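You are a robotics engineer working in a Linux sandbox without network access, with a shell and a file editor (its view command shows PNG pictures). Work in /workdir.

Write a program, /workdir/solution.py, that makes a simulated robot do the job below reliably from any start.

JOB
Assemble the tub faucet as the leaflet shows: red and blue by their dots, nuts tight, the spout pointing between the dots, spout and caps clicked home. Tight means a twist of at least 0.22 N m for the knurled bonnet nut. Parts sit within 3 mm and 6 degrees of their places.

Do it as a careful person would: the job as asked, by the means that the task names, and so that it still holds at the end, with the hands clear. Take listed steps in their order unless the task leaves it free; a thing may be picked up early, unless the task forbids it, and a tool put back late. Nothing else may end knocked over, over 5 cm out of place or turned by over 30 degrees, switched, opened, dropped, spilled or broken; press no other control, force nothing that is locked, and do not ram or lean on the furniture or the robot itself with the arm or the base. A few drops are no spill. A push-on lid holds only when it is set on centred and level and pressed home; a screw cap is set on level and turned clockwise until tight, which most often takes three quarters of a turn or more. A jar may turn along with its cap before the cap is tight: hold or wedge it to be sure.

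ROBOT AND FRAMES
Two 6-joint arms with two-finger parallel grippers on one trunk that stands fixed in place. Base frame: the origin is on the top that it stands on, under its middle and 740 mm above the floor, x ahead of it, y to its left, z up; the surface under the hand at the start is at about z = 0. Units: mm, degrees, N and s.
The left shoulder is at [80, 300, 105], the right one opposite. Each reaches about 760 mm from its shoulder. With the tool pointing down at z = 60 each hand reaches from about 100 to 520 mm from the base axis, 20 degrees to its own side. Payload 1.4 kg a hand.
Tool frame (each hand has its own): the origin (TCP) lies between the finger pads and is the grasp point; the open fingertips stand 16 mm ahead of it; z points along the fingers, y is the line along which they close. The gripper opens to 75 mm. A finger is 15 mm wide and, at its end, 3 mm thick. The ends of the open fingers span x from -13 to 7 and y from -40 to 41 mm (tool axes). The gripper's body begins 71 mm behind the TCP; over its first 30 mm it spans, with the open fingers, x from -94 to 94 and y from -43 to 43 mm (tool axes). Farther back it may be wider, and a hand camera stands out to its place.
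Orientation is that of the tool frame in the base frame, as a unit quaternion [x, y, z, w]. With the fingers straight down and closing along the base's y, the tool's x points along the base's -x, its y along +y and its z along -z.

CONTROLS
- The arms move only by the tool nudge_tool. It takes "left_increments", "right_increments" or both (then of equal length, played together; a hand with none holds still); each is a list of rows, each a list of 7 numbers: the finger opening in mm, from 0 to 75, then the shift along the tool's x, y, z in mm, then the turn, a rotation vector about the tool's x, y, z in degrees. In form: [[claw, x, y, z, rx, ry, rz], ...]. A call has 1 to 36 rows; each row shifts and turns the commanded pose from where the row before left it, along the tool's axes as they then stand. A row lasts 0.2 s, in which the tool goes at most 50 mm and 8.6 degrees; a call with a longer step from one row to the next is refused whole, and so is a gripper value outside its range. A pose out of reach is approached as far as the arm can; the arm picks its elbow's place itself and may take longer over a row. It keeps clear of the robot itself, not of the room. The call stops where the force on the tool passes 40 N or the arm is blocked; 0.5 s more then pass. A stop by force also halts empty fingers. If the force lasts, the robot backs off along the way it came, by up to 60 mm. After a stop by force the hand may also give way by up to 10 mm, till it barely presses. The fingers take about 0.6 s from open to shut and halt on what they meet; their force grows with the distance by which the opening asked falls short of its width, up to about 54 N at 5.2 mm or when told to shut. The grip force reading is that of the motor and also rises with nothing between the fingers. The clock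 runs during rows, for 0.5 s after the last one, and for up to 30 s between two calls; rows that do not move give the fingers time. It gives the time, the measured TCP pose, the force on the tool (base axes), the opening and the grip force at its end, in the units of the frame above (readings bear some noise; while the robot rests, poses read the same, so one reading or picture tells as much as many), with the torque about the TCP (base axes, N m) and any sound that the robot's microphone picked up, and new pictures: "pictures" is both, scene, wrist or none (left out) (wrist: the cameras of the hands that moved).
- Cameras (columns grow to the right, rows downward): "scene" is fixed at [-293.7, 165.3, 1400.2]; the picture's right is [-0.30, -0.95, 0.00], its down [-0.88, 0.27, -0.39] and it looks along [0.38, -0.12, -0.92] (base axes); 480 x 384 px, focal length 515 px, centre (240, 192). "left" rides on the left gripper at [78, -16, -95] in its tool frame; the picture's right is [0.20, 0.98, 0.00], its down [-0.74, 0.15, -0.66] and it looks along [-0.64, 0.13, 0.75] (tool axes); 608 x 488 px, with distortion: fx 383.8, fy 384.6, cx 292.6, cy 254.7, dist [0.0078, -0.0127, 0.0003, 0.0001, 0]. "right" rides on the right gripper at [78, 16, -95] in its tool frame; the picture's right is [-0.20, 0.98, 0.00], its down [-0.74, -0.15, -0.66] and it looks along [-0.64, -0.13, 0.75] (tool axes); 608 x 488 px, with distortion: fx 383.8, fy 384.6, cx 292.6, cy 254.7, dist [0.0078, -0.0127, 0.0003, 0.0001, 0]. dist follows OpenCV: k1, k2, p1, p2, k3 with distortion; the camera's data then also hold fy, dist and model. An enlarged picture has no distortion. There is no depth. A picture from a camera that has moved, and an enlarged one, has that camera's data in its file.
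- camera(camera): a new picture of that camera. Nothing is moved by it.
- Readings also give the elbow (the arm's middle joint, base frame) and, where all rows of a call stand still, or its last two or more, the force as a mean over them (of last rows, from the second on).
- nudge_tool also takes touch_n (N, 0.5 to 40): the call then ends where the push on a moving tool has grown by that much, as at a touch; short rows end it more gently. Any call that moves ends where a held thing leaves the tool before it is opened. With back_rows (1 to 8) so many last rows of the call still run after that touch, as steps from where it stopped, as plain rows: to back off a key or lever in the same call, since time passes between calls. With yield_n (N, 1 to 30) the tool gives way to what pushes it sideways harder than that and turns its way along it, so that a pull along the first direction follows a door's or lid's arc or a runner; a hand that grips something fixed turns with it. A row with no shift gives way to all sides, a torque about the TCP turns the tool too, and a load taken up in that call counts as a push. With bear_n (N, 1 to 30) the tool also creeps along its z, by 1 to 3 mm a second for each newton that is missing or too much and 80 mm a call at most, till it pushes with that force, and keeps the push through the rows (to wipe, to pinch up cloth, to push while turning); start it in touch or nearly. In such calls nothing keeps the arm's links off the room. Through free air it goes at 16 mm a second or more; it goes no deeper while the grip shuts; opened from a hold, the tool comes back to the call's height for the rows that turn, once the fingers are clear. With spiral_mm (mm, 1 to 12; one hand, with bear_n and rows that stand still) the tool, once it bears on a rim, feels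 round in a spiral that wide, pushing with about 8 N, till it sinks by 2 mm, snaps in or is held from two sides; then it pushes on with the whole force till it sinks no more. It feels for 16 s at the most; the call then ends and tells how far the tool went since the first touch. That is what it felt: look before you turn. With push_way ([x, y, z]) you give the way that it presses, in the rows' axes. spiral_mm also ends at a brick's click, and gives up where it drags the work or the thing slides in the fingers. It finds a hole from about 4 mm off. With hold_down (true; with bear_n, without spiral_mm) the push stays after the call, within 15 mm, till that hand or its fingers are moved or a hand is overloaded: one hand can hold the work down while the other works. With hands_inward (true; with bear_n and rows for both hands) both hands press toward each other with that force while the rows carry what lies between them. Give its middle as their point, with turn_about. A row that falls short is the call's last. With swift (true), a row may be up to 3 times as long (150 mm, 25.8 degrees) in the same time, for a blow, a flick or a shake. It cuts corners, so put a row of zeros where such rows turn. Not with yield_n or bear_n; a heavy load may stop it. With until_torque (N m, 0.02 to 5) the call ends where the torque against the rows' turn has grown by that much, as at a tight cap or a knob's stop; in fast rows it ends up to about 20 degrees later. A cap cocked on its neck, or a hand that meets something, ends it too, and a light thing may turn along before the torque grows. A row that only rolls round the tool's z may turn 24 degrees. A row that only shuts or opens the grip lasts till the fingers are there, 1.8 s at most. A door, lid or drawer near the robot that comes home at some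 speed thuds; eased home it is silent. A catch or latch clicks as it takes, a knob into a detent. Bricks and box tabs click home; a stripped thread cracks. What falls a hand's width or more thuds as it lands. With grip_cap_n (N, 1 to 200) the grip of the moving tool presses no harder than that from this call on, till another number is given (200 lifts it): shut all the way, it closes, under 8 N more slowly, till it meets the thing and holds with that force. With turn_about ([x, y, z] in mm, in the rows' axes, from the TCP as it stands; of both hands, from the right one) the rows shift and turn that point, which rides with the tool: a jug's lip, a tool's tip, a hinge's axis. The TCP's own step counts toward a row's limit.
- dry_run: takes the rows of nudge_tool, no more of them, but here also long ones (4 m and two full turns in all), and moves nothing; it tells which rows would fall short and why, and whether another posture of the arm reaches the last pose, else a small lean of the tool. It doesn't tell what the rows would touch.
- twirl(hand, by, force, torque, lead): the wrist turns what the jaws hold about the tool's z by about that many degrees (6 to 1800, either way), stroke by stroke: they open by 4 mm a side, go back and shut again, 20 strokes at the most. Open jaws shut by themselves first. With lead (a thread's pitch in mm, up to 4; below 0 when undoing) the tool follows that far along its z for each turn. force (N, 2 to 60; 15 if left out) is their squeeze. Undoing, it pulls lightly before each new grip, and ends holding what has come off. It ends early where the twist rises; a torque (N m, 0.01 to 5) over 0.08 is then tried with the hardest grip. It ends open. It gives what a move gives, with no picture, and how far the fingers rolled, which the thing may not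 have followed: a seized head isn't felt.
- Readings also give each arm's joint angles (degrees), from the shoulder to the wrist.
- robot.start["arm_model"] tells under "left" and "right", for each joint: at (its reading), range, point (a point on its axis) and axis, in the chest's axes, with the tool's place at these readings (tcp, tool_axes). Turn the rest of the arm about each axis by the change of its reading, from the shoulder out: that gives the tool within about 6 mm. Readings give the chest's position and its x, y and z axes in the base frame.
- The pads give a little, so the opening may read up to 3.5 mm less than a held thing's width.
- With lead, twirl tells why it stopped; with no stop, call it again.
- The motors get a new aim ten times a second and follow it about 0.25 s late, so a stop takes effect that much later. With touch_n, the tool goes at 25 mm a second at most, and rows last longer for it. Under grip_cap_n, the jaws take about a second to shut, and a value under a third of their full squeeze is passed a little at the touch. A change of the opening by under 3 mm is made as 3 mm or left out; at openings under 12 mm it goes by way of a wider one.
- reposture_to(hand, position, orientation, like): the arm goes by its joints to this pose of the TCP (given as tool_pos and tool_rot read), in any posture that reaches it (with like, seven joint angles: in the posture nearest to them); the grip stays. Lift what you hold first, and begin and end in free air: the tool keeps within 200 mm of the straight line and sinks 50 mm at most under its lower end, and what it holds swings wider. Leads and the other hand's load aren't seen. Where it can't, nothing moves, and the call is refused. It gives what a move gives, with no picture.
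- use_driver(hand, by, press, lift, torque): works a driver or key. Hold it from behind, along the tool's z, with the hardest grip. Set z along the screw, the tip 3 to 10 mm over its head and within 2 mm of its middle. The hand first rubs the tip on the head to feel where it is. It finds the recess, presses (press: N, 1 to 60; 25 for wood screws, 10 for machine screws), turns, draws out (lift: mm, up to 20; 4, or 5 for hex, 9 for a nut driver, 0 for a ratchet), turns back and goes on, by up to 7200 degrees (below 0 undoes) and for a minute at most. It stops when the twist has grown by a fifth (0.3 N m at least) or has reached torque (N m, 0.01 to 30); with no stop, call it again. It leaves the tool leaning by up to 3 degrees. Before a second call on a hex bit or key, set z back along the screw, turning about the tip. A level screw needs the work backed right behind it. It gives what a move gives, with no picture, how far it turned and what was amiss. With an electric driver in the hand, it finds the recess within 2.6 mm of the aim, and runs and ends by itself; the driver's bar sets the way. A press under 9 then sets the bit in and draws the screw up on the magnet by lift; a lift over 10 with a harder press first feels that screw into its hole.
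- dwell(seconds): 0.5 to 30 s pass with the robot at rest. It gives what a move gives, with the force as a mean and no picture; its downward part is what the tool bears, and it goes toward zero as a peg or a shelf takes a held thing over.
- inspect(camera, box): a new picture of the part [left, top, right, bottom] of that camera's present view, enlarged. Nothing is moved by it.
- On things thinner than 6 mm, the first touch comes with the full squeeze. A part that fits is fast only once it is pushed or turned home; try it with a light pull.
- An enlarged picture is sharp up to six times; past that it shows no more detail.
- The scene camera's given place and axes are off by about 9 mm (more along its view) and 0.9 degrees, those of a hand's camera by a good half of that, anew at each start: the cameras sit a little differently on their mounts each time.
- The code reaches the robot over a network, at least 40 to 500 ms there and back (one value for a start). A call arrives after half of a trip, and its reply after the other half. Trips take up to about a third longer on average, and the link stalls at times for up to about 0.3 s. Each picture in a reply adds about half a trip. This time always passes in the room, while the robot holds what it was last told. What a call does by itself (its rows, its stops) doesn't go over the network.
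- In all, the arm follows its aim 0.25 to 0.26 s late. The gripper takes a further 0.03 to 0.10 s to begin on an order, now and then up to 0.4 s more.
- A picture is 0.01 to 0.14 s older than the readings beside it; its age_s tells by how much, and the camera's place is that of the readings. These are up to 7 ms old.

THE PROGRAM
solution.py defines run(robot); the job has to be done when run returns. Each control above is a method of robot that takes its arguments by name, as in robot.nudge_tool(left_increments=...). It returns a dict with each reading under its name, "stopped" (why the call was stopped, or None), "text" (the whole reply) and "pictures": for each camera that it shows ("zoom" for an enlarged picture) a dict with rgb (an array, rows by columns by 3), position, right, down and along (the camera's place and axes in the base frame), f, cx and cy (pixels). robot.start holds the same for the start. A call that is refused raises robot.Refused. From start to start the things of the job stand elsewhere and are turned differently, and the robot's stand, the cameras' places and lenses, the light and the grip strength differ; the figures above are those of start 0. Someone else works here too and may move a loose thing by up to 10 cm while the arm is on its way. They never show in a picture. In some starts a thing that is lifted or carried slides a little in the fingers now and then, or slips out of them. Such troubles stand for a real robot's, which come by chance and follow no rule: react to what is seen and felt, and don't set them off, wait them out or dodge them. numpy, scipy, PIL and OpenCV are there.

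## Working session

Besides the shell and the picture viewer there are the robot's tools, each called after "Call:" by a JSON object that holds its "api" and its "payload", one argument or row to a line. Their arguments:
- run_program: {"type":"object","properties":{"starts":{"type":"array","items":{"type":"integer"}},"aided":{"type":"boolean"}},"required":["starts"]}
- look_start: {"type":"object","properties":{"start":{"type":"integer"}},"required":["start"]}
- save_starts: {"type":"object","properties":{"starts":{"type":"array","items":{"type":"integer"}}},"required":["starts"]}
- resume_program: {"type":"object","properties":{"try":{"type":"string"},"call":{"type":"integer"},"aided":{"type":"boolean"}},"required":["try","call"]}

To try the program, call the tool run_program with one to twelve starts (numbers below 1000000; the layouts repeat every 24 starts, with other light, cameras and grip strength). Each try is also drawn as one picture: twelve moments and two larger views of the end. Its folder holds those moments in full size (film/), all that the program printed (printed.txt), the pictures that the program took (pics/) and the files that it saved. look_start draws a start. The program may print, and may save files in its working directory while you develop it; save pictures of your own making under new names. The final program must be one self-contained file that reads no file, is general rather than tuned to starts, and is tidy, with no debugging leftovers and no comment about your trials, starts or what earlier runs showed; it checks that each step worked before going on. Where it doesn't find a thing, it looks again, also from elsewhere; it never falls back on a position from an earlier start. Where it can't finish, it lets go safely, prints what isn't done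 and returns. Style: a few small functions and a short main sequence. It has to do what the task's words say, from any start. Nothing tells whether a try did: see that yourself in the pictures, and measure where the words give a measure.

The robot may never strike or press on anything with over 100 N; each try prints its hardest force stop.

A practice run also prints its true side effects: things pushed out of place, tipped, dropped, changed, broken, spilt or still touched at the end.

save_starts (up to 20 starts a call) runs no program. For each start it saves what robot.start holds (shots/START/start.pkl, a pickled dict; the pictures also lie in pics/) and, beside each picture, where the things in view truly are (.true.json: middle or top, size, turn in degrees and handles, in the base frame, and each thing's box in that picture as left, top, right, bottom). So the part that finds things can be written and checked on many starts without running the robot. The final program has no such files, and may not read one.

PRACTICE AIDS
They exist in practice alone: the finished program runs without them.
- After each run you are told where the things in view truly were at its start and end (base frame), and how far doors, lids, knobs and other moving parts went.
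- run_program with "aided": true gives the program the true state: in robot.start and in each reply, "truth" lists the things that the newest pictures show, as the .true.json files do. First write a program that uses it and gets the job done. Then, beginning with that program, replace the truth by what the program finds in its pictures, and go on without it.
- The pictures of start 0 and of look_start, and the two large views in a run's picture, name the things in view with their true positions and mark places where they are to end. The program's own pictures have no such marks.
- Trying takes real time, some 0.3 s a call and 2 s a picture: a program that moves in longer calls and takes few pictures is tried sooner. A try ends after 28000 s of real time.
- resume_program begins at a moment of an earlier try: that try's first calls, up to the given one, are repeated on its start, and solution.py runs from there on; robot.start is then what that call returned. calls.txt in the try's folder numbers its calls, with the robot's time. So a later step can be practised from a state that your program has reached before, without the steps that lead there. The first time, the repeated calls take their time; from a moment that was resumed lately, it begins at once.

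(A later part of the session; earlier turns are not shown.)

```bash
cd /workdir && cat src/00_head.py src/20_arm.py src/50_moves.py src/60_hands.py
```

```text
"""Assembles the tub faucet in the leaflet's order."""
import contextlib
import itertools
import re

import cv2
import numpy as np
from numpy.linalg import inv, norm
from scipy import ndimage
from scipy.optimize import linear_sum_assignment
from scipy.sparse.csgraph import dijkstra
from scipy.spatial.transform import Rotation

cv2.setNumThreads(1)
# ---------------------------------------------------------------- the arms

PLAY = np.array([0.165, 0.04, 0.03, 0.065, 0.07, 0.1])  # degrees by which a link trails its motor
FLEX = np.array([0.0, 0.05, 0.05, 0.3, 0.68, 0.45])  # degrees that a link gives for each N m
WEIGHTS = ((2, 14.4, (0, 0, -132)), (3, 9.6, (10, 0, -125)), (4, 8.5, (0, 0, -5)), (6, 8.8, (-39, 0, -76)))
FINGER = ((7, 0, 16), (7, 3, 16), (-3, 0, 16), (-3, 3, 16), (-45, 0, -30), (-45, 16, -30), (7, 0, -60), (7, 30, -55), (-45, 30, -55))
FIST = np.array([(-8, 0, -15, 30), (-50, 0, -62, 48), (-44, 0, -115, 42), (30, 0, -120, 22), (82, 0, -105, 34)], float)
MIDDLE = {"left": np.array([340.0, 285, 100]), "right": np.array([340.0, -285, 100])}
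WORKSPACE = np.array(list(itertools.product((-80.0, 80), (-120, 120), (-50, 50))))
SPOKES = unit(np.array([way for way in itertools.product((-1.0, 0, 1), repeat=3) if any(way)]))
PARKED = np.array([-32.0, -32, 92, 75, 0, 0])
PER_CALL = 36


class Trouble(Exception):
    """A step did not work out."""


class Short(Trouble):
    """The arm has left out part of a move, so as to keep clear of the robot itself."""


def gravity_torque(hand, q, weights=WEIGHTS):
    frames, torque = chain(hand, q), np.zeros(np.shape(q))
    for link, weight, place in weights:
        centre = (frames[link] @ shift(place))[..., :3, 3]
        for k in range(1, link):
            axis, lever = frames[k][..., :3, LINKS[k][0]], centre - frames[k][..., :3, 3]
            torque[..., k] -= weight / 1000 * (axis[..., 0] * lever[..., 1] - axis[..., 1] * lever[..., 0])
    return torque


class Arm:
    """One arm: its readings, its last aim, and how its hand and camera truly lie."""

    def __init__(self, robot, hand):
        self.robot, self.hand, self.parked = robot, hand, PARKED * MIRROR[hand]
        self.opening, self.held, self.other, self.barred = 75.0, None, None, []
        self.note(robot.start)
        self.aim = self.q
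        self.given_mount = inv(forward(hand, self.q)) @ picture_pose(robot.start["pictures"][hand])
        self.adjust(np.zeros(17))

    def note(self, reply):
        self.reply = reply
        place = np.array(reply[self.hand + "_tool_pos"], float)
        pose = shift(place)
        pose[:3, :3] = Rotation.from_quat(reply[self.hand + "_tool_rot"]).as_matrix()
        q = (np.delete(reply[self.hand + "_joint angles"], 2) - [0, 0, 0, 0, 90, 0]) * MIRROR[self.hand]
        now = forward(self.hand, q)
        miss = np.r_[place - now[:3, 3], Rotation.from_matrix(pose[:3, :3] @ now[:3, :3].T).as_rotvec()]
        trust = np.array([15.0, 15, 15, 1300, 1300, 1300])
        slopes = np.radians(jacobian(self.hand, q, place)) * trust[:, None]
        self.q = q + np.linalg.solve(slopes.T @ slopes + 30 ** 2 * np.eye(6), slopes.T @ (miss * trust))
        self.width, self.force = reply[self.hand + "_width"], norm(reply[self.hand + "_wrist_force"])
        self.torque = reply[self.hand + "_wrist_torque"][2]
        sounds = re.findall(r"\b(?:snap|click|pop)", reply["text"]) if self.held else []
        if sounds and self.held.kind in CLICKING:
            self.held.clicked = sounds[-1] != "pop"

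    def adjust(self, values):
        """Takes offsets of five joints, of the camera's mount and of the footing.

        The readings are set up to be right on the whole, which gives most of the footing."""
        self.offsets = np.r_[0, values[:5]]
        self.mount = shift(values[5:8]) @ self.given_mount @ twist(np.r_[0, 0, 0, values[8:11]])
        q = backward(self.hand, shift(MIDDLE[self.hand] + WORKSPACE) @ spin(1, 180))
        true = forward(self.hand, q + self.offsets + FLEX * gravity_torque(self.hand, q))[:, :3, 3]
        turn = Rotation.align_vectors(WORKSPACE, true - true.mean(0))[0].as_rotvec(degrees=True)
        self.footing = shift(MIDDLE[self.hand]) @ twist(values[11:] + np.r_[0, 0, 0, turn]) @ shift(-true.mean(0))

    def bent(self, q):
        """The readings q of this moment, with the joints' play and the links' sag."""
        return q + FLEX * gravity_torque(self.hand, q) - PLAY * np.clip((self.aim - q) / 0.3, -1, 1)

    def pose_at(self, angles):
        return self.footing @ forward(self.hand, angles + self.offsets)

    def tcp(self):
        return self.pose_at(self.bent(self.q))

    def joints_for(self, pose):
        """The readings at which the TCP truly has this pose (or these poses)."""
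        q = backward(self.hand, inv(self.footing) @ pose) - self.offsets
        return q - FLEX * gravity_torque(self.hand, q)

    def holds_spout(self):
        return self.held is not None and self.held.kind == "spout"

    def body(self):
        """Balls along the arm from its foot to its wrist, as rows of a place and a radius."""
        joints = [frame[:3, 3] for frame in chain(self.hand, self.q)[:5]]
        return np.insert(np.vstack([np.linspace(a, b, 8)[1:] for a, b in zip(joints, joints[1:])]), 3, 36.0, 1)

    def fist(self):
        """Balls round the hand."""
        return np.c_[apply(self.tcp(), FIST[:, :3]), FIST[:, 3]]

    def rows(self, path):
        poses = forward(self.hand, np.array([self.aim] + list(path)))
        return [[float(self.opening)] + step.tolist() for step in step_between(poses[:-1], poses[1:])]

    def count(self, start, end, speed=1.0):
        """How many rows the way between two postures takes."""
        poses = forward(self.hand, np.linspace(start, end, 9))
        steps = step_between(poses[:-1], poses[1:])
        longest = max(norm(steps[:, :3], axis=1).max() / 48, norm(steps[:, 3:], axis=1).max() / 8.3)
        return max(1, int(np.ceil(8 * longest / speed)))

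    def through(self, postures, speed=1.0):
        path, start = [], self.aim
        for end in postures:
            path += list(np.linspace(start, end, self.count(start, end, speed) + 1)[1:])
            start = end
        return path

    def reaches(self, start, pose, margin):
        """Asks whether the arm gets from one pose to another, and a margin beyond, without meeting the robot itself."""
        first, last, *beyond = self.joints_for(np.array([start, pose, *shift(np.vstack([np.eye(3), -np.eye(3)]) * margin) @ pose]))
        ends = [self.aim, np.r_[first[0], -10, 80, 75, 0, first[5]], first, last]
        path = np.vstack([np.linspace(a, b, 8)[1:] for a, b in zip(ends, ends[1:])] + [q for q in beyond if slack(q) > -15])
        rows = self.rows(np.clip(path, LOWEST + 0.1, HIGHEST - 0.1))
        return "every row is in reach" in self.robot.dry_run(**{self.hand + "_increments": rows})["text"]

    def resync(self, q=None):
        """Gives the arm an absolute aim, so that later rows start from a known one."""
        q = self.q if q is None else q
        pose = forward(self.hand, q)
        self.note(self.robot.reposture_to(hand=self.hand, position=pose[:3, 3].tolist(),
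                                          orientation=Rotation.from_matrix(pose[:3, :3]).as_quat().tolist()))
        self.aim = q

    def view(self, picture):
        """A picture of this hand's camera, with the place where the camera truly was."""
        q = backward(self.hand, picture_pose(picture) @ inv(self.given_mount))
        return View(picture, self, self.bent(q))


def play(paths, **options):
    """Plays equally long joint paths of one or both arms; returns the last reply."""
    length = len(next(iter(paths.values())))
    for first in range(0, length, PER_CALL):
        parts = {arm: np.clip(path[first:first + PER_CALL], LOWEST + 0.1, HIGHEST - 0.1) for arm, path in paths.items()}
        rows = {arm.hand + "_increments": arm.rows(part) for arm, part in parts.items()}
        reply = next(iter(paths)).robot.nudge_tool(**rows, **(options if first + PER_CALL >= length else {}))
        for arm, part in parts.items():
            arm.note(reply)
            arm.aim = part[-1]
        if reply["stopped"] or "out of reach" in reply["text"]:
            for arm in parts:
                arm.barred += [] if reply["stopped"] else [arm.aim]
                arm.resync()
            raise Trouble(f"a move was stopped ({reply['stopped']})") if reply["stopped"] else Short("a move fell short")
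    return reply


class View:
    """A picture without distortion, and its camera."""

    def __init__(self, picture, arm, bent):
        self.arm, self.bent = arm, bent
        self.lens = np.array([[picture["f"], 0, picture["cx"] - 0.5],
                              [0, picture.get("fy", picture["f"]), picture["cy"] - 0.5], [0, 0, 1]])
        self.rgb = np.ascontiguousarray(picture["rgb"], np.uint8)
        if "dist" in picture:
            self.rgb = cv2.undistort(self.rgb, self.lens, np.array(picture["dist"], float))
        self.width, self.load = arm.width, arm.held and apply(arm.held.hold, arm.held.shape[:, :3])
        self.body = np.vstack([(0, 0, 25, 42), arm.body(), arm.other.body(), arm.other.fist()])
        self.place()

    def place(self):
        self.tcp = self.arm.pose_at(self.bent)
        self.pose = self.tcp @ self.arm.mount
        self.eye = self.pose[:3, 3]
        self.room = hand_mask(self)

    def project(self, points):
        seen = (np.asarray(points, float) - self.eye) @ self.pose[:3, :3] @ self.lens.T
        return seen[..., :2] / np.maximum(seen[..., 2:], 1.0)

    def rays(self, pixels):
        return unit(np.insert(np.asarray(pixels, float), 2, 1.0, -1) @ inv(self.lens).T @ self.pose[:3, :3].T)

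    def on_level(self, pixels, z):
        rays = self.rays(pixels)
        return self.eye + rays * (z - self.eye[2]) / np.minimum(rays[..., 2:], -1e-3)

    def sample(self, pixels):
        return cv2.remap(self.rgb, np.asarray(pixels, np.float32), None, cv2.INTER_LINEAR).astype(np.float32)

    def shows(self, pixels):
        """True for pixels in the picture that the hand itself does not hide."""
        column, row = np.moveaxis(np.clip(pixels, 0, np.array(self.room.shape[::-1]) - 1).astype(int), -1, 0)
        return self.room[row, column]


def hand_mask(view, margin=5, loaded=True):
    """True for the pixels that are not hidden by the robot, nor by what its hand holds."""
    mask = np.pad(np.ones(np.array(view.rgb.shape[:2]) - 2, np.uint8), 1)
    finger = np.array(FINGER) + [0, view.width / 2, 0]
    parts = [finger, finger * [1, -1, 1], list(itertools.product((-94, 7), (-50, 50), (-62, -80)))]
    hulls = [apply(view.tcp, corners) for corners in parts + ([view.load] if loaded and view.load is not None else [])]
    hulls += [ball[:3] + ball[3] * SPOKES for ball in view.body if (ball[:3] - view.eye) @ view.pose[:3, 2] > ball[3] + 10]
    for points in hulls:
        cv2.fillConvexPoly(mask, cv2.convexHull(view.project(points).round().astype(np.int32)), 0)
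    return cv2.erode(mask, np.ones((2 * margin + 1,) * 2, np.uint8)) > 0
# ---------------------------------------------------------------- moving soft joints with friction

FRICTION = np.array([0.52, 0.47, 0.42, 1.0, 1.2, 0.92])  # degrees by which a moving joint trails its aim
LOADED = np.array([0.0, 0.135, 0.13, 0.55, 0.3, 0.0])  # and more for each N m that it bears
SAG = np.array([0.0, 0.022, 0.045, -0.08, 0.0, 0.0])  # degrees by which it hangs below its aim for each N m
STIFFNESS = np.radians([80, 80, 80, 10, 10, 10])  # N m for each degree
SPOUT_WEIGHT = 2.8
SUBSETS = np.array(list(itertools.product((0, 1), repeat=6)))


def drag(arm, q, way):
    """By how much the aim must lead the joints if they are to move this way."""
    load, carried = gravity_torque(arm.hand, q), 0.0
    if arm.holds_spout():
        carried = gravity_torque(arm.hand, q, [(6, SPOUT_WEIGHT, apply(arm.held.hold, SPOUT_CENTRE))])
    return way * (FRICTION + LOADED * abs(load + carried)) - SAG * load - carried / STIFFNESS


def follow(arm, path, **options):
    steps = np.diff(np.vstack([arm.q, path]), axis=0)
    way = np.clip(steps / 0.02, -1, 1) * (abs(path - arm.q).max(0) > 0.1)
    aims = path + drag(arm, path, way)
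    play({arm: arm.through(aims) + [aims[-1]]}, **options)


def ease(arm, aim, rows=3):
    rows = max(rows, arm.count(arm.aim, aim))
    play({arm: list(np.linspace(arm.aim, aim, rows + 1)[1:]) + [aim]})


def glide(arm, pose, pace=6.0):
    """Moves the TCP along a straight line, by about so many millimetres in a row and slower at the end."""
    start = arm.tcp()
    step = step_between(start, pose)
    shares = np.linspace(0, 1, int(max(norm(step[:3]), 3 * norm(step[3:])) / pace) + 4)[1:]
    path = arm.joints_for(np.array([start @ twist(step * share) for share in 1 - (1 - shares) ** 1.4]))
    if slack(path).min() < -22:
        raise Trouble(f"a place is out of the {arm.hand} arm's reach")
    follow(arm, path)


def creep(arm, pose, point, height=1.0):
    """Takes one small step that brings a point of the tool to where this pose puts it; False if none would help.

    Each joint that moves adds an error of its own, so the fewest and finest joints that will do are chosen."""
    now = arm.tcp()
    weights = np.array([2.0, 2.0, 1 / height, 60, 60, 30])
    miss = np.r_[apply(pose, point) - apply(now, point), Rotation.from_matrix(pose[:3, :3] @ now[:3, :3].T).as_rotvec()] * weights
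    slopes = np.radians(jacobian(arm.hand, arm.q, apply(now, point))) * weights[:, None]
    steps = np.linalg.pinv(slopes * SUBSETS[:, None], 1e-6) @ miss * SUBSETS
    rest = arm.q + drag(arm, arm.q, 0)
    lead, wanted = arm.aim - rest, arm.q + drag(arm, arm.q, np.sign(steps)) - rest
    ready = lead * np.sign(steps) > 0.7 * abs(wanted)
    errors = SUBSETS * (np.where(ready, 0.11, 0.17) + 0.1 * abs(steps)) * norm(slopes, axis=0)
    pick = (norm(miss - steps @ slopes.T, axis=1) ** 2 + norm(errors, axis=1) ** 2 + 0.3 * SUBSETS.sum(1)).argmin()
    if pick:
        ease(arm, np.where(SUBSETS[pick], rest + steps[pick] + np.where(ready[pick], lead, 0.88 * wanted[pick]), arm.aim))
    return pick > 0


def trim(arm, pose, point, height=1.0, steps=6):
    """Creeps to a pose; joints that still stick after that are relieved, or they might jump later."""
    if all(creep(arm, pose, point, height) for _ in range(steps)):
        arm.resync(arm.q + drag(arm, arm.q, 0))


def bear(arm, pose, point, push):
    """Aims beyond a pose, so that the tool gives this push (N) at a point once it is there."""
    q = arm.joints_for(pose)
    torque = push / 1000 @ jacobian(arm.hand, q, apply(pose, point))[:3]
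    ease(arm, q + torque / STIFFNESS + drag(arm, q, np.clip((q - arm.q) / 0.2, -1, 1)), 6)


def relax(arm):
    ease(arm, arm.q + drag(arm, arm.q, 0))


def grip(arm, opening, **options):
    arm.opening = opening
    play({arm: [arm.aim] * 3}, **options)


def travel(arm, goal, blocks):
    """Takes the hand and its load through free air to a posture."""
    if slack(goal) < -7:
        raise Trouble(f"a place is out of the {arm.hand} arm's reach")
    goal, balls = np.clip(goal, LOWEST, HIGHEST), hand_balls(arm.hand, max(arm.opening, arm.width))
    if arm.held:
        points = apply(arm.held.hold, arm.held.shape[::len(arm.held.shape) // 60, :3])
        balls = np.vstack([balls, np.insert(points, 3, 0.0, 1)])
    path = [arm.q]
    for end in route(arm, goal, balls, blocks + arm_blocks(arm.other, arm.other.q)):
        shares = np.linspace(0, np.pi, int((2.4 if arm.held else 1.7) * arm.count(path[-1], end)) + 4)[1:, None]
        path += list(path[-1] + (end - path[-1]) * (1 - np.cos(shares)) / 2)
    follow(arm, np.array(path[1:]))
    if abs(arm.q - goal).max() > 2.0:
        arm.resync(goal)
# ---------------------------------------------------------------- the bench, and looking at it

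OUTLOOKS = np.array([spin(2, side) @ spin(1, 180 - slope) @ spin(2, roll) @ shift(-far * UP) @ spin(0, -10)
                     for side in range(0, 360, 20) for slope in (12, 25, 38, 52, 64) for roll in range(0, 360, 30)
                     for far in (230, 290, 370, 470)])


class Bench:
    """What is known of the table, and the two arms that work on it."""

    def __init__(self, robot):
        self.robot, self.arms = robot, [Arm(robot, hand) for hand in BASE]
        self.arms[0].other, self.arms[1].other = self.arms[::-1]
        self.calibration = Calibration(self.arms)
        self.things = [Thing(kind, colour) for kind in ("cartridge", "nut", "cover", "knob", "cap") for colour in ("red", "blue")]
        self.things += [Thing(kind) for kind in ("flange", "spout", "button", "holder", "plate")]
        self.parts, (self.spout, _, self.holder, self.plate) = self.things[:-2], self.things[-4:]
        self.fixed, self.shunned, self.table, self.valves = list(FOOTINGS), [], None, {}
        self.eyes, self.doubt = [np.zeros(3)], False

    def loose(self):
        return [thing for thing in self.parts if thing.kind in KINDS and not thing.mounted]

    def blocks(self, *without):
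        placed = [thing for thing in self.things if thing not in without and thing.pose is not None]
        return self.fixed + self.shunned + [solid for thing in placed for solid in solids(thing)]

    def bare(self, *without, under_deck=False):
        """The cells of the table on which nothing is known to stand."""
        cells, feet = np.insert(TABLE, 2, 8.0, -1), [drum(shift(place), 95, 20) for place in (*BASE.values(), (0, 0, 0))]
        plate = [] if self.plate in without or under_deck else [block(self.plate.pose, BOARDS["plate"])]
        return self.table & (np.min([distance(solid, cells) for solid in self.blocks(*without) + feet + plate], 0) > 0)


@contextlib.contextmanager
def keeping_off(bench, *blocks):
    """Keeps the arms out of these blocks for the time being."""
    bench.shunned = list(blocks)
    try:
        yield
    finally:
        bench.shunned = []


def park(bench, arm):
    if abs(arm.q - arm.parked).max() > 4:
        travel(arm, arm.parked, bench.blocks())


def go(bench, arm, pose):
    if not arm.other.holds_spout():
        park(bench, arm.other)
    travel(arm, arm.joints_for(pose), bench.blocks())


def look(arm, focus=None):
    """A picture of the hand's camera; with a focus, an enlarged one of that place."""
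    view = arm.view(arm.robot.camera(camera=arm.hand)["pictures"][arm.hand])
    if focus is not None:
        size = np.array(view.room.shape[::-1])
        corner = np.clip(view.project(focus) - size / 6, 0, size - size // 3).astype(int)
        view = arm.view(arm.robot.inspect(camera=arm.hand, box=np.r_[corner, corner + size // 3].tolist())["pictures"]["zoom"])
    view.hues = hues(view)
    return view


def looks_from(bench, arm, poses, focus=None):
    """Pictures from those of these tool poses that the arm gets to."""
    views = []
    for pose in poses:
        try:
            go(bench, arm, pose)
            views.append(look(arm, focus))
        except Trouble as trouble:
            print("a look is left out:", trouble)
    return views


def look_at(bench, place, count, far=230.0, slope=0.0, enlarged=False):
    """Pictures of a place from about this far and this far off the upright, from sides that have not been used yet."""
    eyes, busy = shift(place) @ OUTLOOKS, [arm for arm in bench.arms if arm.holds_spout()]
    lines, blocks = np.linspace(place, eyes[:, :3, 3], 25)[1:], bench.blocks()
    costs = abs(norm(eyes[:, :3, 3] - place, axis=1) - far) / 50 + 6 * abs(np.cos(np.radians(slope)) + eyes[:, 2, 2])
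    costs += np.maximum(12 - distance(deck(bench.plate.pose), lines).min(0), 0) / 2 * (place[2] < FEET)
    lines = lines[5::3]
    costs[np.min([distance(solid, lines) for solid in bench.fixed], (0, 1)) < 10] = np.inf
    for arm in busy:
        gaps = [norm(lines - ball[:3], axis=2) - ball[3] for ball in np.vstack([arm.body(), arm.fist()])]
        costs += np.maximum(30 - np.min(gaps, (0, 1)), 0) / 4
    options = []
    for arm in [arm for arm in bench.arms if arm not in busy]:
        poses = eyes @ inv(arm.mount)
        high = np.flatnonzero((apply(poses, [(0, 0, 16), (-94, 0, -55)])[..., 2].min(1) > 125) & np.isfinite(costs))
        totals = costs[high] + effort(arm, shift(-15 * UP) @ poses[high], 15, arm.opening, blocks)
        options.append((-totals.min(initial=np.inf), arm, high, totals))
    (_, arm, high, totals), chosen = best(options), []
    while len(chosen) < count and np.isfinite(totals).any():
        apart = norm(eyes[high, None, :3, 3] - np.array(bench.eyes), axis=2).min(1)
        chosen.append(high[(totals + 6 * np.exp(-apart / 80)).argmin()])
        bench.eyes.append(eyes[chosen[-1], :3, 3])
    return looks_from(bench, arm, eyes[chosen] @ inv(arm.mount), place if enlarged else None)


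def study_plate(bench, arm, count=5):
    """Pictures of the plate from postures like those of the work, which differ as much as they can."""
    places = shift(apply(bench.plate.pose, [(x, 0, z) for x in (-VALVE, 0, VALVE) for z in (115, 150)]))
    poses = (places[:, None, None] @ HEADINGS[::2, None] @ spin(1, [190, 175, 160, 140])).reshape(-1, 4, 4)
    poses = poses[effort(arm, poses, 10, arm.opening, bench.blocks()) < 2.5]
    postures, chosen = arm.joints_for(poses) * [1, 1, 1, 1, 1, 0.4], [0]
    while len(poses) and len(chosen) <= count:
        chosen.append(norm(postures[:, None] - postures[chosen], axis=2).min(1).argmax())
    return looks_from(bench, arm, poses[sorted(set(chosen[1:]), key=lambda k: postures[k, 5])])
```

```bash
cd /workdir && cat src/45_plan.py src/67_carry.py
```

```text
# ---------------------------------------------------------------- choosing arm and grip

# For each loose part: its width in the fingers, the height at which it is held, and how far that lies from their tips.
HOLDS = {"cartridge": (8, 44, 6), "nut": (39, 13, 8), "cover": (50, 22, 8), "knob": (44, 19, 11), "cap": (17, 7.5, 4),
         "flange": (53, 6, 4), "button": (16, 8, 5), "spout": (37, 0, 11)}
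LEANS = np.array([0, 8, 16, 24, 32, 42, 52, 60, 68, 76, 88, -10, -20, -32, -45, -58, -74, -88.0])
BENDS = np.array([12, 25, 40, 55, 70, 90, 105, 118, 130])
HEADINGS = spin(2, np.arange(0, 360, 12.0))
SPOTS = np.array(list(itertools.product(range(130, 520, 20), range(-440, 441, 20), [0.0])))


def gap_for(thing):
    return min(75.0, HOLDS[thing.kind][0] + 24.0)


def is_gripped(arm, thing):
    return 7 < arm.width < 46 if thing.kind == "spout" else abs(arm.width - HOLDS[thing.kind][0]) < 4.5


def rise_over(thing):
    """How far the hand rises with a part that it has taken."""
    return {"cartridge": 60.0, "spout": 38.0}.get(thing.kind, 50.0)


def pads_for(thing):
    """The place between the fingers at which a part is held."""
    return shift((2, 0, 16 - HOLDS[thing.kind][2]))


def spout_grips(spout):
    """Grips across the width of the spout's arch and, for one that has fallen, across its thickness and its socket."""
    width, _, tips = HOLDS["spout"]
    places = [(shift(on_arch(bend)[:3, 3]) @ spin(2, 90), max(bend - 100, 0) ** 2 / 30) for bend in BENDS]
    places += [(place, 0) for place in (shift(24 * UP), *on_arch(BENDS[:5])) if spout.fallen]
    poses = np.array([place @ spin(2, side) @ spin(1, 180 - LEANS) @ shift((tips - 16) * UP) for place, _ in places for side in (0, 180)])
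    costs = np.repeat([cost for _, cost in places], 2)[:, None] + (LEANS / (60 if spout.fallen else 20)) ** 2
    balls = hand_balls("left", width + 8)
    gaps = [distance(solid, apply(poses, balls[:, :3])) - balls[:, 3] for solid in spout_solids(np.eye(4))]
    free = np.min(gaps, (0, 3)) > 2.4
    return poses[free][:, None], costs[free]


def grips(thing):
    """The ways to hold a part as tool poses in its frame, and their costs; within a row only the heading differs."""
    if thing.kind == "spout":
        return spout_grips(thing)
    (_, height, tips), costs = HOLDS[thing.kind], (LEANS / 20) ** 2
    leaning = spin(1, 180 - LEANS) @ inv(pads_for(thing))
    if thing.kind == "cartridge":
        rows = [(z, k) for z in (35, height, 58, 73) for k in range(len(LEANS)) if z in (height, 58) or abs(LEANS[k]) > 40]
        return np.array([HEADINGS @ shift(z * UP) @ leaning[k] for z, k in rows]), np.array([costs[k] + abs(z - height) / 10 for z, k in rows])
    lowest = 2 + tips * np.cos(np.radians(LEANS)) + 5 * np.sin(np.radians(abs(LEANS)))
    return HEADINGS @ (shift(np.maximum(height, lowest)[:, None] * UP) @ leaning)[:, None], costs * (1 + 3 * (lowest > height + 1.5))


def leverage(thing, poses):
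    """What it costs to push a part home with these grips; the spout tips unless it is held by its sides and near its post."""
    if thing.kind != "spout":
        return 0.0
    ahead = -apply(poses, [(0, 0, 5)])[..., 0, 1]
    return np.where((ahead < 55) & (abs(poses[..., 0, 1]) > 0.7), (ahead / 14) ** 2, np.inf)


def upward(poses):
    return UP


def slanting(poses):
    return UP - poses[..., :3, 2] * [1, 1, 0]


def sideways(poses):
    return 0.25 * UP - unit(poses[..., :3, 2] * [1, 1, 0] + 1e-6 * UP)


def exit_for(thing, pose):
    """The rule for the direction in which the tool comes to a part at this pose and leaves it."""
    if thing.kind == "spout" and not is_tipped(pose) or underside(thing, pose) > 30:
        return upward
    return sideways if thing.covered else slanting


def backed_off(poses, rise, way_out=upward):
    return shift(rise * way_out(poses)) @ poses


def effort(arm, poses, rise, opening, blocks, way_out=upward, leeway=0.0):
    """What it costs the arm to come down to each pose from this far above; infinite where it can't."""
    q = arm.joints_for(np.array([backed_off(poses.reshape(-1, 4, 4), up, way_out) for up in (0, 8, (8 + rise) / 2, rise)]))
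    room, costs = np.minimum(slack(q[:-1]).min(0), slack(q[-1]) + 1.5), np.full(q.shape[1], np.inf)
    can = room + leeway / 2 > 0.5
    for barred in arm.barred:
        can &= abs((q - barred) * [1, 1, 1, 1, 1, 0.4]).max(-1).min(0) > 4
    if can.any():
        blocks = blocks + arm_blocks(arm.other, arm.other.q if arm.other.holds_spout() else arm.other.parked)
        gaps = clearance(arm, q[:, can].reshape(-1, 6), hand_balls(arm.hand, opening), blocks, 14.0).reshape(4, -1)
        gap, own = np.minimum(gaps[0] + 8, gaps[1:].min(0)), elbow_room(arm, q[:, can].reshape(-1, 6), opening).reshape(4, -1).min(0)
        strain = np.maximum(45 - q[:, can, 2].min(0), 0) ** 2 / 50 + np.maximum(q[0, can, 2] - 130, 0) / 4 + (q[0, can, 5] / 110) ** 2
        squeeze = np.maximum(10 - gap, 0) ** 2 / 3 + np.maximum(8 - room[can], 0) ** 2 / 8 + np.maximum(22 - own, 0) ** 2 / 16
        costs[can] = np.where((gaps[0] + leeway > 0.3) & (gap + leeway > 1.5) & (own > -8), strain + squeeze, np.inf)
    return costs.reshape(poses.shape[:-2])


def rests(bench, thing, goal):
    """Where a part can be set down and taken anew: bare places for a round one, its post at any heading for the spout."""
    blocks = bench.blocks(thing)
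    if thing.kind == "spout":
        poses, points = goal @ spin(2, np.arange(0, 360, 6.0)), thing.shape[thing.shape[:, 2] > 45, :3][::20]
        return poses[np.min([distance(solid, apply(poses, points)) for solid in blocks], (0, 2)) > 12]
    gap = np.min([distance(solid, SPOTS + z * UP) for solid in bench.blocks() for z in (5, 60)], 0)
    inland = ndimage.binary_erosion(bench.table, iterations=20)[tuple(((SPOTS[:, :2] - TABLE[0, 0]) // CELL).astype(int).T)]
    reaches = np.array([norm(SPOTS - base, axis=1) for base in BASE.values()])
    chosen = []
    for far, count in ((reaches.max(0) - 420, 6), (abs(reaches[0] - 290), 8), (abs(reaches[1] - 290), 10)):
        for k in np.argsort(np.maximum(far, 0) + 3 * np.maximum(85 - gap, 0)):
            if gap[k] > 45 and inland[k] and len(chosen) < count and all(norm(SPOTS[k] - spot) > 50 for spot in chosen):
                chosen.append(SPOTS[k])
    return shift(np.reshape(chosen, (-1, 3)))


def tilted_rests(bench, thing, spots):
    """Poses and costs for a held part that can't be stood upright: so that it falls onto its foot, or on its side for a better grip."""
    headings, (x, y) = np.arange(0, 360, 15.0), inv(thing.hold)[:2, 1]
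    places = apply(resting(thing, spots[:, None], headings, 90), [HOLDS[thing.kind][1] * UP])
    next_grips = shift(places) @ spin(2, headings)[:, None] @ spin(1, 212) @ spin(2, [0, 180]) @ inv(pads_for(thing))
    onward = np.min([effort(arm, next_grips, rise_over(thing), gap_for(thing), bench.blocks(), slanting) for arm in bench.arms], (0, 3))
    costs = {tilt: np.full(onward.shape, tilt ** 2 / 60) for tilt in (8, 16, 24, 32)}
    costs.update({tilt: 20 + np.minimum(onward, 15) + (tilt - 90) ** 2 / 60 for tilt in (82, 90, 98, 106, 114)})
    poses = np.array([resting(thing, spots[:, None], headings, tilt) for tilt in costs]).reshape(-1, 1, 4, 4)
    return (poses @ spin(2, np.degrees(np.arctan2(x, y)) + np.array([0, 180]))).reshape(-1, 4, 4), np.repeat(list(costs.values()), 2)


def choices(bench, thing, goal, rise):
    """The ways to bring a part to a goal, cheapest first: their cost, the arm, its grip, and a rest on the way or None."""
    (poses, costs), others = grips(thing), bench.blocks(thing)

    def efforts(pose, lift, loaded=True):
        blocks, way_out = others if loaded else bench.blocks(), exit_for(thing, pose)
        return np.array([effort(arm, pose @ poses, lift, gap_for(thing), blocks, way_out) for arm in bench.arms])

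    taking = efforts(thing.pose, rise_over(thing), False) + costs[:, None]
    if thing.kind == "spout" and not thing.fallen:
        taking[np.isinf(efforts(upright(thing.pose), rise_over(thing)))] = np.inf
    after = efforts(goal, rise).min(2) + leverage(thing, poses[:, 0])
    via = np.full(after.shape, None)
    if (taking.min(2) + after).min() > 12:
        for rest, there in 2 * [(rest, efforts(rest, rise_over(thing)).min(2)) for rest in rests(bench, thing, goal)]:
            relayed = there + (there + costs + after).min() + 7
            for cell in zip(*np.nonzero(relayed < after)):
                via[cell] = rest
            after = np.minimum(after, relayed)
    total = taking + after[..., None]
    cells = zip(*np.unravel_index(np.argsort(total, None)[:np.isfinite(total).sum()], total.shape))
    return [(total[hand, row, k], bench.arms[hand], poses[row, k], via[hand, row]) for hand, row, k in cells]


def odd_choices(bench, arm, thing, count=4000):
    """Grips for a part that has tipped over or is awkward to get at, found by varying the best ones at random."""
    dice, pads, height = np.random.default_rng(0), pads_for(thing), HOLDS[thing.kind][1]
    ways, spread = grips(thing)[0].reshape(-1, 4, 4), np.array([[6], [3], [0]])
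    if is_tipped(thing.pose):
        places = HEADINGS @ shift(np.outer((0.75, 1, 1.3, 1.65)[:4 if thing.kind == "cartridge" else 2], height * UP))[:, None]
        ways = (places[:, :, None] @ spin(1, np.arange(0, 360, 10)) @ inv(pads)).reshape(-1, 4, 4)
        spread = np.array([[6], [10], [20 * (thing.kind == "cartridge")]])
    ways = ways[(thing.pose @ ways)[:, 2, 2] < -0.4]
    for leeway, share in ((12, 1.0), (6, 0.6), (2, 0.3), (0, 0.15)):
        heading, lean, skew = dice.normal(size=(3, count)) * spread * share
        ways = spin(2, heading) @ dice.choice(ways, count) @ pads @ spin(1, lean) @ spin(2, skew) @ inv(pads)
        poses, off_axis = thing.pose @ ways, np.degrees(np.arccos(np.clip(-ways[:, 2, 2], -1, 1)))
        costs = effort(arm, poses, rise_over(thing), gap_for(thing), bench.blocks(), exit_for(thing, thing.pose), leeway)
        costs += 10 + 16 * (1 + poses[:, 2, 2]) + np.maximum(off_axis - 50, 0) / 2
        costs += np.where(abs(ways[:, 2, 1]) < 0.65, 12 * ways[:, 2, 1] ** 2, np.inf)
        kept = np.argsort(costs)[:min(100, np.isfinite(costs).sum())]
        ways = ways[kept]
        if not len(ways):
            break
    return [(cost, arm, way, None) for cost, way in zip(costs[kept], ways)]
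# ---------------------------------------------------------------- taking and setting down


def see_round(arm):
    """Measures in the hand's own picture how a round part lies in the fingers."""
    thing, view, found = arm.held, look(arm), []
    pads = view.tcp @ shift((2, 0, 6))
    view.room = hand_mask(view, 3, loaded=False)
    for drop, tilt, aside in itertools.product((0, 5, 10, 15), (0, -10, 10), (0, -6, 6, -12, 12)):
        guess = shift(-drop * UP) @ pads @ shift((aside, 0, 0)) @ spin(1, tilt) @ inv(pads) @ view.tcp @ thing.hold
        pose, agreement = fit(thing.shape, guess, [view], (2.5, 1.5, 2.5, 1, 3, 1), (4, 2.5, 1.5, 1, 0.7), pads)
        found.append((rating(agreement) + 0.07 * (drop == tilt == aside == 0) - 0.03 * bool(aside), inv(view.tcp) @ pose))
    thing.rated, hold = best(found)
    thing.hold = hold if thing.rated > 0.2 else thing.hold
    view.load = apply(thing.hold, thing.shape[:, :3])
    view.room = hand_mask(view, 3)
    return [view]


def see_spout(bench, arm):
    """Measures how the spout lies in the fingers. It hides their own camera's view, so the other hand looks."""
    spout, pose, found = arm.held, arm.tcp() @ arm.held.hold, []
    pads = arm.tcp() @ shift((2, 0, 6))
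    del bench.eyes[1:]
    views = look_at(bench, apply(pose, (0, -30, 30)), 4, 260, 58) + look_at(bench, apply(pose, (0, -115, 85)), 3, 230)
    park(bench, arm.other)
    for drop, tilt in itertools.product((0, 8, 16), (0, -7, 7, -14, 14, -21, 21)):
        guess = shift(-drop * UP) @ pads @ spin(1, tilt) @ inv(pads) @ pose
        rated, seen = settle(spout, guess, views, (8, 5, 3, 2, 1.5, 1), [5] * 6 if spout.fallen else (4, 4, 4, 3, 2, 2))
        found.append((rated + 0.05 * (drop == tilt == 0), seen))
    rolled = pads @ spin(0, np.linspace(-5, 5, 5)) @ inv(pads) @ best(found)[1]
    spout.rated, seen = best([settle(spout, guess, views, (3, 2, 1.5, 1, 1), (4, 4, 4, 3, 3, 3)) for guess in rolled])
    spout.hold = inv(arm.tcp()) @ seen if spout.rated > 0.2 else spout.hold
    return views if spout.rated > 0.2 else []


def see_hold(bench, arm):
    """Measures how the held part lies in the fingers, where it may have slid or turned; returns the pictures."""
    check_hold(arm)
    return see_spout(bench, arm) if arm.holds_spout() else see_round(arm)


def check_hold(arm):
    thing = arm.held
    if not is_gripped(arm, thing):
        thing.lose(arm.tcp() @ thing.hold)
        arm.held = None
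        raise Trouble(f"the {thing.name} is not in the fingers")


def confirm(bench, thing, view):
    """Fits a part anew from close by; a loose one is lost if it is not seen there, or better seen beside."""
    if thing is bench.spout:
        asides, rivals, limits = 4 * HEADINGS[::6, :3, 0], [0.16], ((4, 2.5, 1.5, 1), (4, 4, 1.5, 0, 0, 0.7))
    else:
        asides, rivals, limits = 8 * HEADINGS[::5, :3, 0], [0.08], ()
    if thing.covered:
        leave_out([view], [deck(bench.plate.pose)])
    rated, pose = best([settle(thing, shift(aside) @ thing.pose, [view], *limits) for aside in (np.zeros(3), *asides)])
    if thing in bench.loose() and not is_tipped(pose):
        seen = sightings(thing, hue_shares([view], thing.level), [view], bench.bare(thing) & around(middle(pose), 45))
        rated, pose = best([(rated, pose)] + [other for other in seen if is_near(other[1], thing.pose, 12) and not is_tipped(other[1])])
        rivals += [other for other, place in seen if norm(middle(place) - middle(pose)) > 6]
    if rated >= max(rivals):
        thing.pose = pose
    elif not thing.mounted:
        thing.lose(thing.pose)
        raise Trouble(f"the {thing.name} is no longer where it was")


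def choose(bench, thing, goal):
    """The arm and the grip to take a part with, and where to set it down on its way to the goal, if at all."""
    options = [] if is_tipped(thing.pose) and thing.kind in KINDS else choices(bench, thing, goal, rise_to(thing))
    if thing in bench.loose() and (not options or options[0][0] > 22):
        options += [option for arm in bench.arms for option in odd_choices(bench, arm, thing)]
        options.sort(key=lambda option: option[0])
    for margin, count in ((5, 40), (1, 200)):
        for _, arm, way, rest in options[:count]:
            park(bench, arm.other)
            pose = thing.pose @ way
            if arm.reaches(backed_off(pose, rise_over(thing), exit_for(thing, thing.pose)), pose, margin):
                return arm, way, rest
    if not thing.mounted:
        thing.lose(thing.pose)
    raise Trouble(f"no hand gets hold of the {thing.name}")


def squared(thing, hold):
    """The hold of a part once the fingers have turned it: a lying one parallel to themselves, the spout most of that way."""
    if thing.kind == "spout":
        return hold @ spin(2, 0.7 * ((np.degrees(np.arctan2(hold[1, 1], hold[1, 0])) + 45) % 90 - 45))
    if not is_tipped(thing.pose):
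        return hold
    turn = Rotation.align_vectors([hold[:3, 2] * [1, 0, 1]], [hold[:3, 2]])[0].as_rotvec(degrees=True)
    hold = shift((2, 0, 10)) @ twist(np.r_[0, 0, 0, turn]) @ shift((-2, 0, -10)) @ hold
    return shift((0, -hold[1, 3], 0)) @ hold


def take(bench, arm, thing, way):
    """Shuts the fingers on a part with this grip."""
    way_out, pads = exit_for(thing, thing.pose), (2, 0, 10)
    arm.opening = gap_for(thing)
    go(bench, arm, backed_off(thing.pose @ way, rise_over(thing), way_out))
    confirm(bench, thing, look(arm))
    with contextlib.suppress(Short):
        glide(arm, backed_off(thing.pose @ way, 2, way_out))
    with contextlib.suppress(Short):
        trim(arm, thing.pose @ way, pads, 0.6)
    miss = apply(inv(thing.pose) @ arm.tcp(), pads) - apply(way, pads)
    if norm(miss * [1, 1, 0.4 if thing.kind == "cartridge" else 1]) > 6:
        raise Trouble(f"the fingers do not get round the {thing.name}")
    with contextlib.suppress(Short):
        grip(arm, 0.0)
    thing.suspect = is_tipped(thing.pose) and thing.kind not in ("cartridge", "spout") or np.isinf(leverage(thing, way))
    thing.hold, thing.pose, arm.held = squared(thing, inv(arm.tcp()) @ thing.pose), None, thing
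    check_hold(arm)


def pull_off(arm):
    """Pulls ever harder at a part that has clicked home the wrong way, unless the plate comes along."""
    thing, pose = arm.held, arm.tcp()
    for force in range(8, 40, 3):
        if thing.clicked and arm.tcp()[2, 3] < pose[2, 3] + 12:
            bear(arm, shift(2 * UP) @ pose, thing.hold[:3, 3], force * UP)
    if thing.clicked:
        glide(arm, pose)
        raise Trouble(f"the {thing.name} does not come off")


def lift(arm):
    """Lifts a part that has just been taken; the spout is first set upright, or it would jam on its peg."""
    thing, pose = arm.held, arm.tcp() @ arm.held.hold
    if arm.holds_spout() and not thing.fallen:
        pose = upright(pose)
        glide(arm, shift(3 * UP) @ pose @ inv(thing.hold))
        pull_off(arm)
    glide(arm, backed_off(pose @ inv(thing.hold), rise_over(thing), exit_for(thing, pose)), 8)
    thing.covered = False
    check_hold(arm)


def turned(thing, poses):
    """These poses of a part, and all that are as good."""
    return (np.reshape(poses, (-1, 1, 4, 4)) @ (HEADINGS[:1] if thing.kind == "spout" else HEADINGS)).reshape(-1, 4, 4)


def best_seat(bench, arm, rise, seats, costs=0.0):
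    """Of these poses of the held part, the one that suits the arm best; None if it gets to none."""
    thing = arm.held
    if len(seats):
        costs = costs + effort(arm, seats @ inv(thing.hold), rise, gap_for(thing), bench.blocks(), exit_for(thing, seats[0]), 4.0)
    return seats[costs.argmin()] if len(seats) and np.isfinite(costs).any() else None


def rest_for(bench, arm, rest):
    """The held part's pose on this rest if the arm gets there, else on another one."""
    thing, rise = arm.held, rise_over(arm.held)
    others = rests(bench, thing, goal_of(bench, thing))
    for poses in (others,) if rest is None else (rest, others):
        seat = best_seat(bench, arm, rise, turned(thing, poses))
        if seat is not None:
            return seat
    seat = None if thing is bench.spout else best_seat(bench, arm, rise, *tilted_rests(bench, thing, others[:, :3, 3]))
    if seat is None:
        raise Trouble(f"there is no place to set the {thing.name} down")
    return seat


def let_go(arm, pose):
    thing = arm.held
    relax(arm)
    grip(arm, gap_for(thing))
    thing.pose, arm.held = pose, None
    hooked = thing.kind == "spout" and abs(thing.hold[1, 0]) < 0.7
    glide(arm, backed_off(arm.tcp(), 38 if thing.kind == "spout" else 25, sideways if hooked else exit_for(thing, pose)))


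def set_down(bench, arm, rest):
    """Sets the held part down; unless it is sure to stay as it is put, it has to be looked for again."""
    thing, seat = arm.held, rest_for(bench, arm, rest)
    if thing is bench.spout:
        seat = thread(bench, arm, seat)
        glide(arm, shift(4.5 * UP) @ seat @ inv(thing.hold), 4)
    else:
        go(bench, arm, backed_off(seat @ inv(thing.hold), rise_over(thing), slanting))
        see_hold(bench, arm)
        glide(arm, backed_off(seat @ inv(thing.hold), 12))
        glide(arm, backed_off(seat @ inv(thing.hold), -1))
        seat = shift((middle(arm.tcp() @ thing.hold) - middle(seat)) * [1, 1, 0]) @ seat
    let_go(arm, seat)
    if thing is bench.spout or thing.suspect or seat[2, 2] < 0.995:
        thing.lose(seat)


def swing(bench, spout):
    """Swings the spout round on its holder's peg, as far toward an arm as that arm can take it."""
    ways, found = grips(spout)[0][:, 0], []
    for arm in bench.arms:
        x, y, _ = apply(inv(spout.pose), BASE[arm.hand])
        turns = spin(2, np.linspace(0, np.clip(np.degrees(np.arctan2(x, -y)), -40, 40), 16))
        costs = effort(arm, spout.pose @ turns[:, None] @ ways, rise_over(spout), gap_for(spout), bench.blocks(spout))
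        gains = np.arange(len(turns))[:, None] - np.maximum.accumulate(costs)
        last, way = np.unravel_index(gains.argmax(), gains.shape)
        found.append((gains.max(), arm, ways[way], turns[:last + 1]))
    gain, arm, way, turns = best(found)
    if gain > 0:
        take(bench, arm, spout, way)
        arc = arm.tcp() @ spout.hold @ turns
        follow(arm, arm.joints_for(shift(UP) @ arc @ inv(spout.hold)))
        let_go(arm, arc[-1])
        spout.lose(arc[-1])
        search(bench, spout)


def is_far_out(bench, thing, goal):
    """True for a spout on its holder that no hand gets a good hold of."""
    if thing is not bench.spout or thing.fallen or is_near(thing.pose, goal):
        return False
    return min([np.inf] + [option[0] for option in choices(bench, thing, goal, rise_to(thing))]) > 35


def fetch(bench, thing, goal):
    """Gets a part into a hand that can bring it to its goal; returns that arm and the part's pose there."""
    for _ in range(5):
        arm, rest = next((arm for arm in bench.arms if arm.held), None), None
        if arm is None:
            if thing.pose is None:
                search(bench, thing)
            if is_far_out(bench, thing, goal):
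                swing(bench, thing)
            arm, way, rest = choose(bench, thing, goal)
            take(bench, arm, thing, way)
            lift(arm)
        if thing is not bench.spout:
            see_hold(bench, arm)
        seat = best_seat(bench, arm, rise_to(thing), turned(thing, goal))
        if rest is None and seat is not None and not thing.suspect:
            return arm, seat
        set_down(bench, arm, rest)
    raise Trouble(f"no hand can bring the {thing.name} to its place")
```

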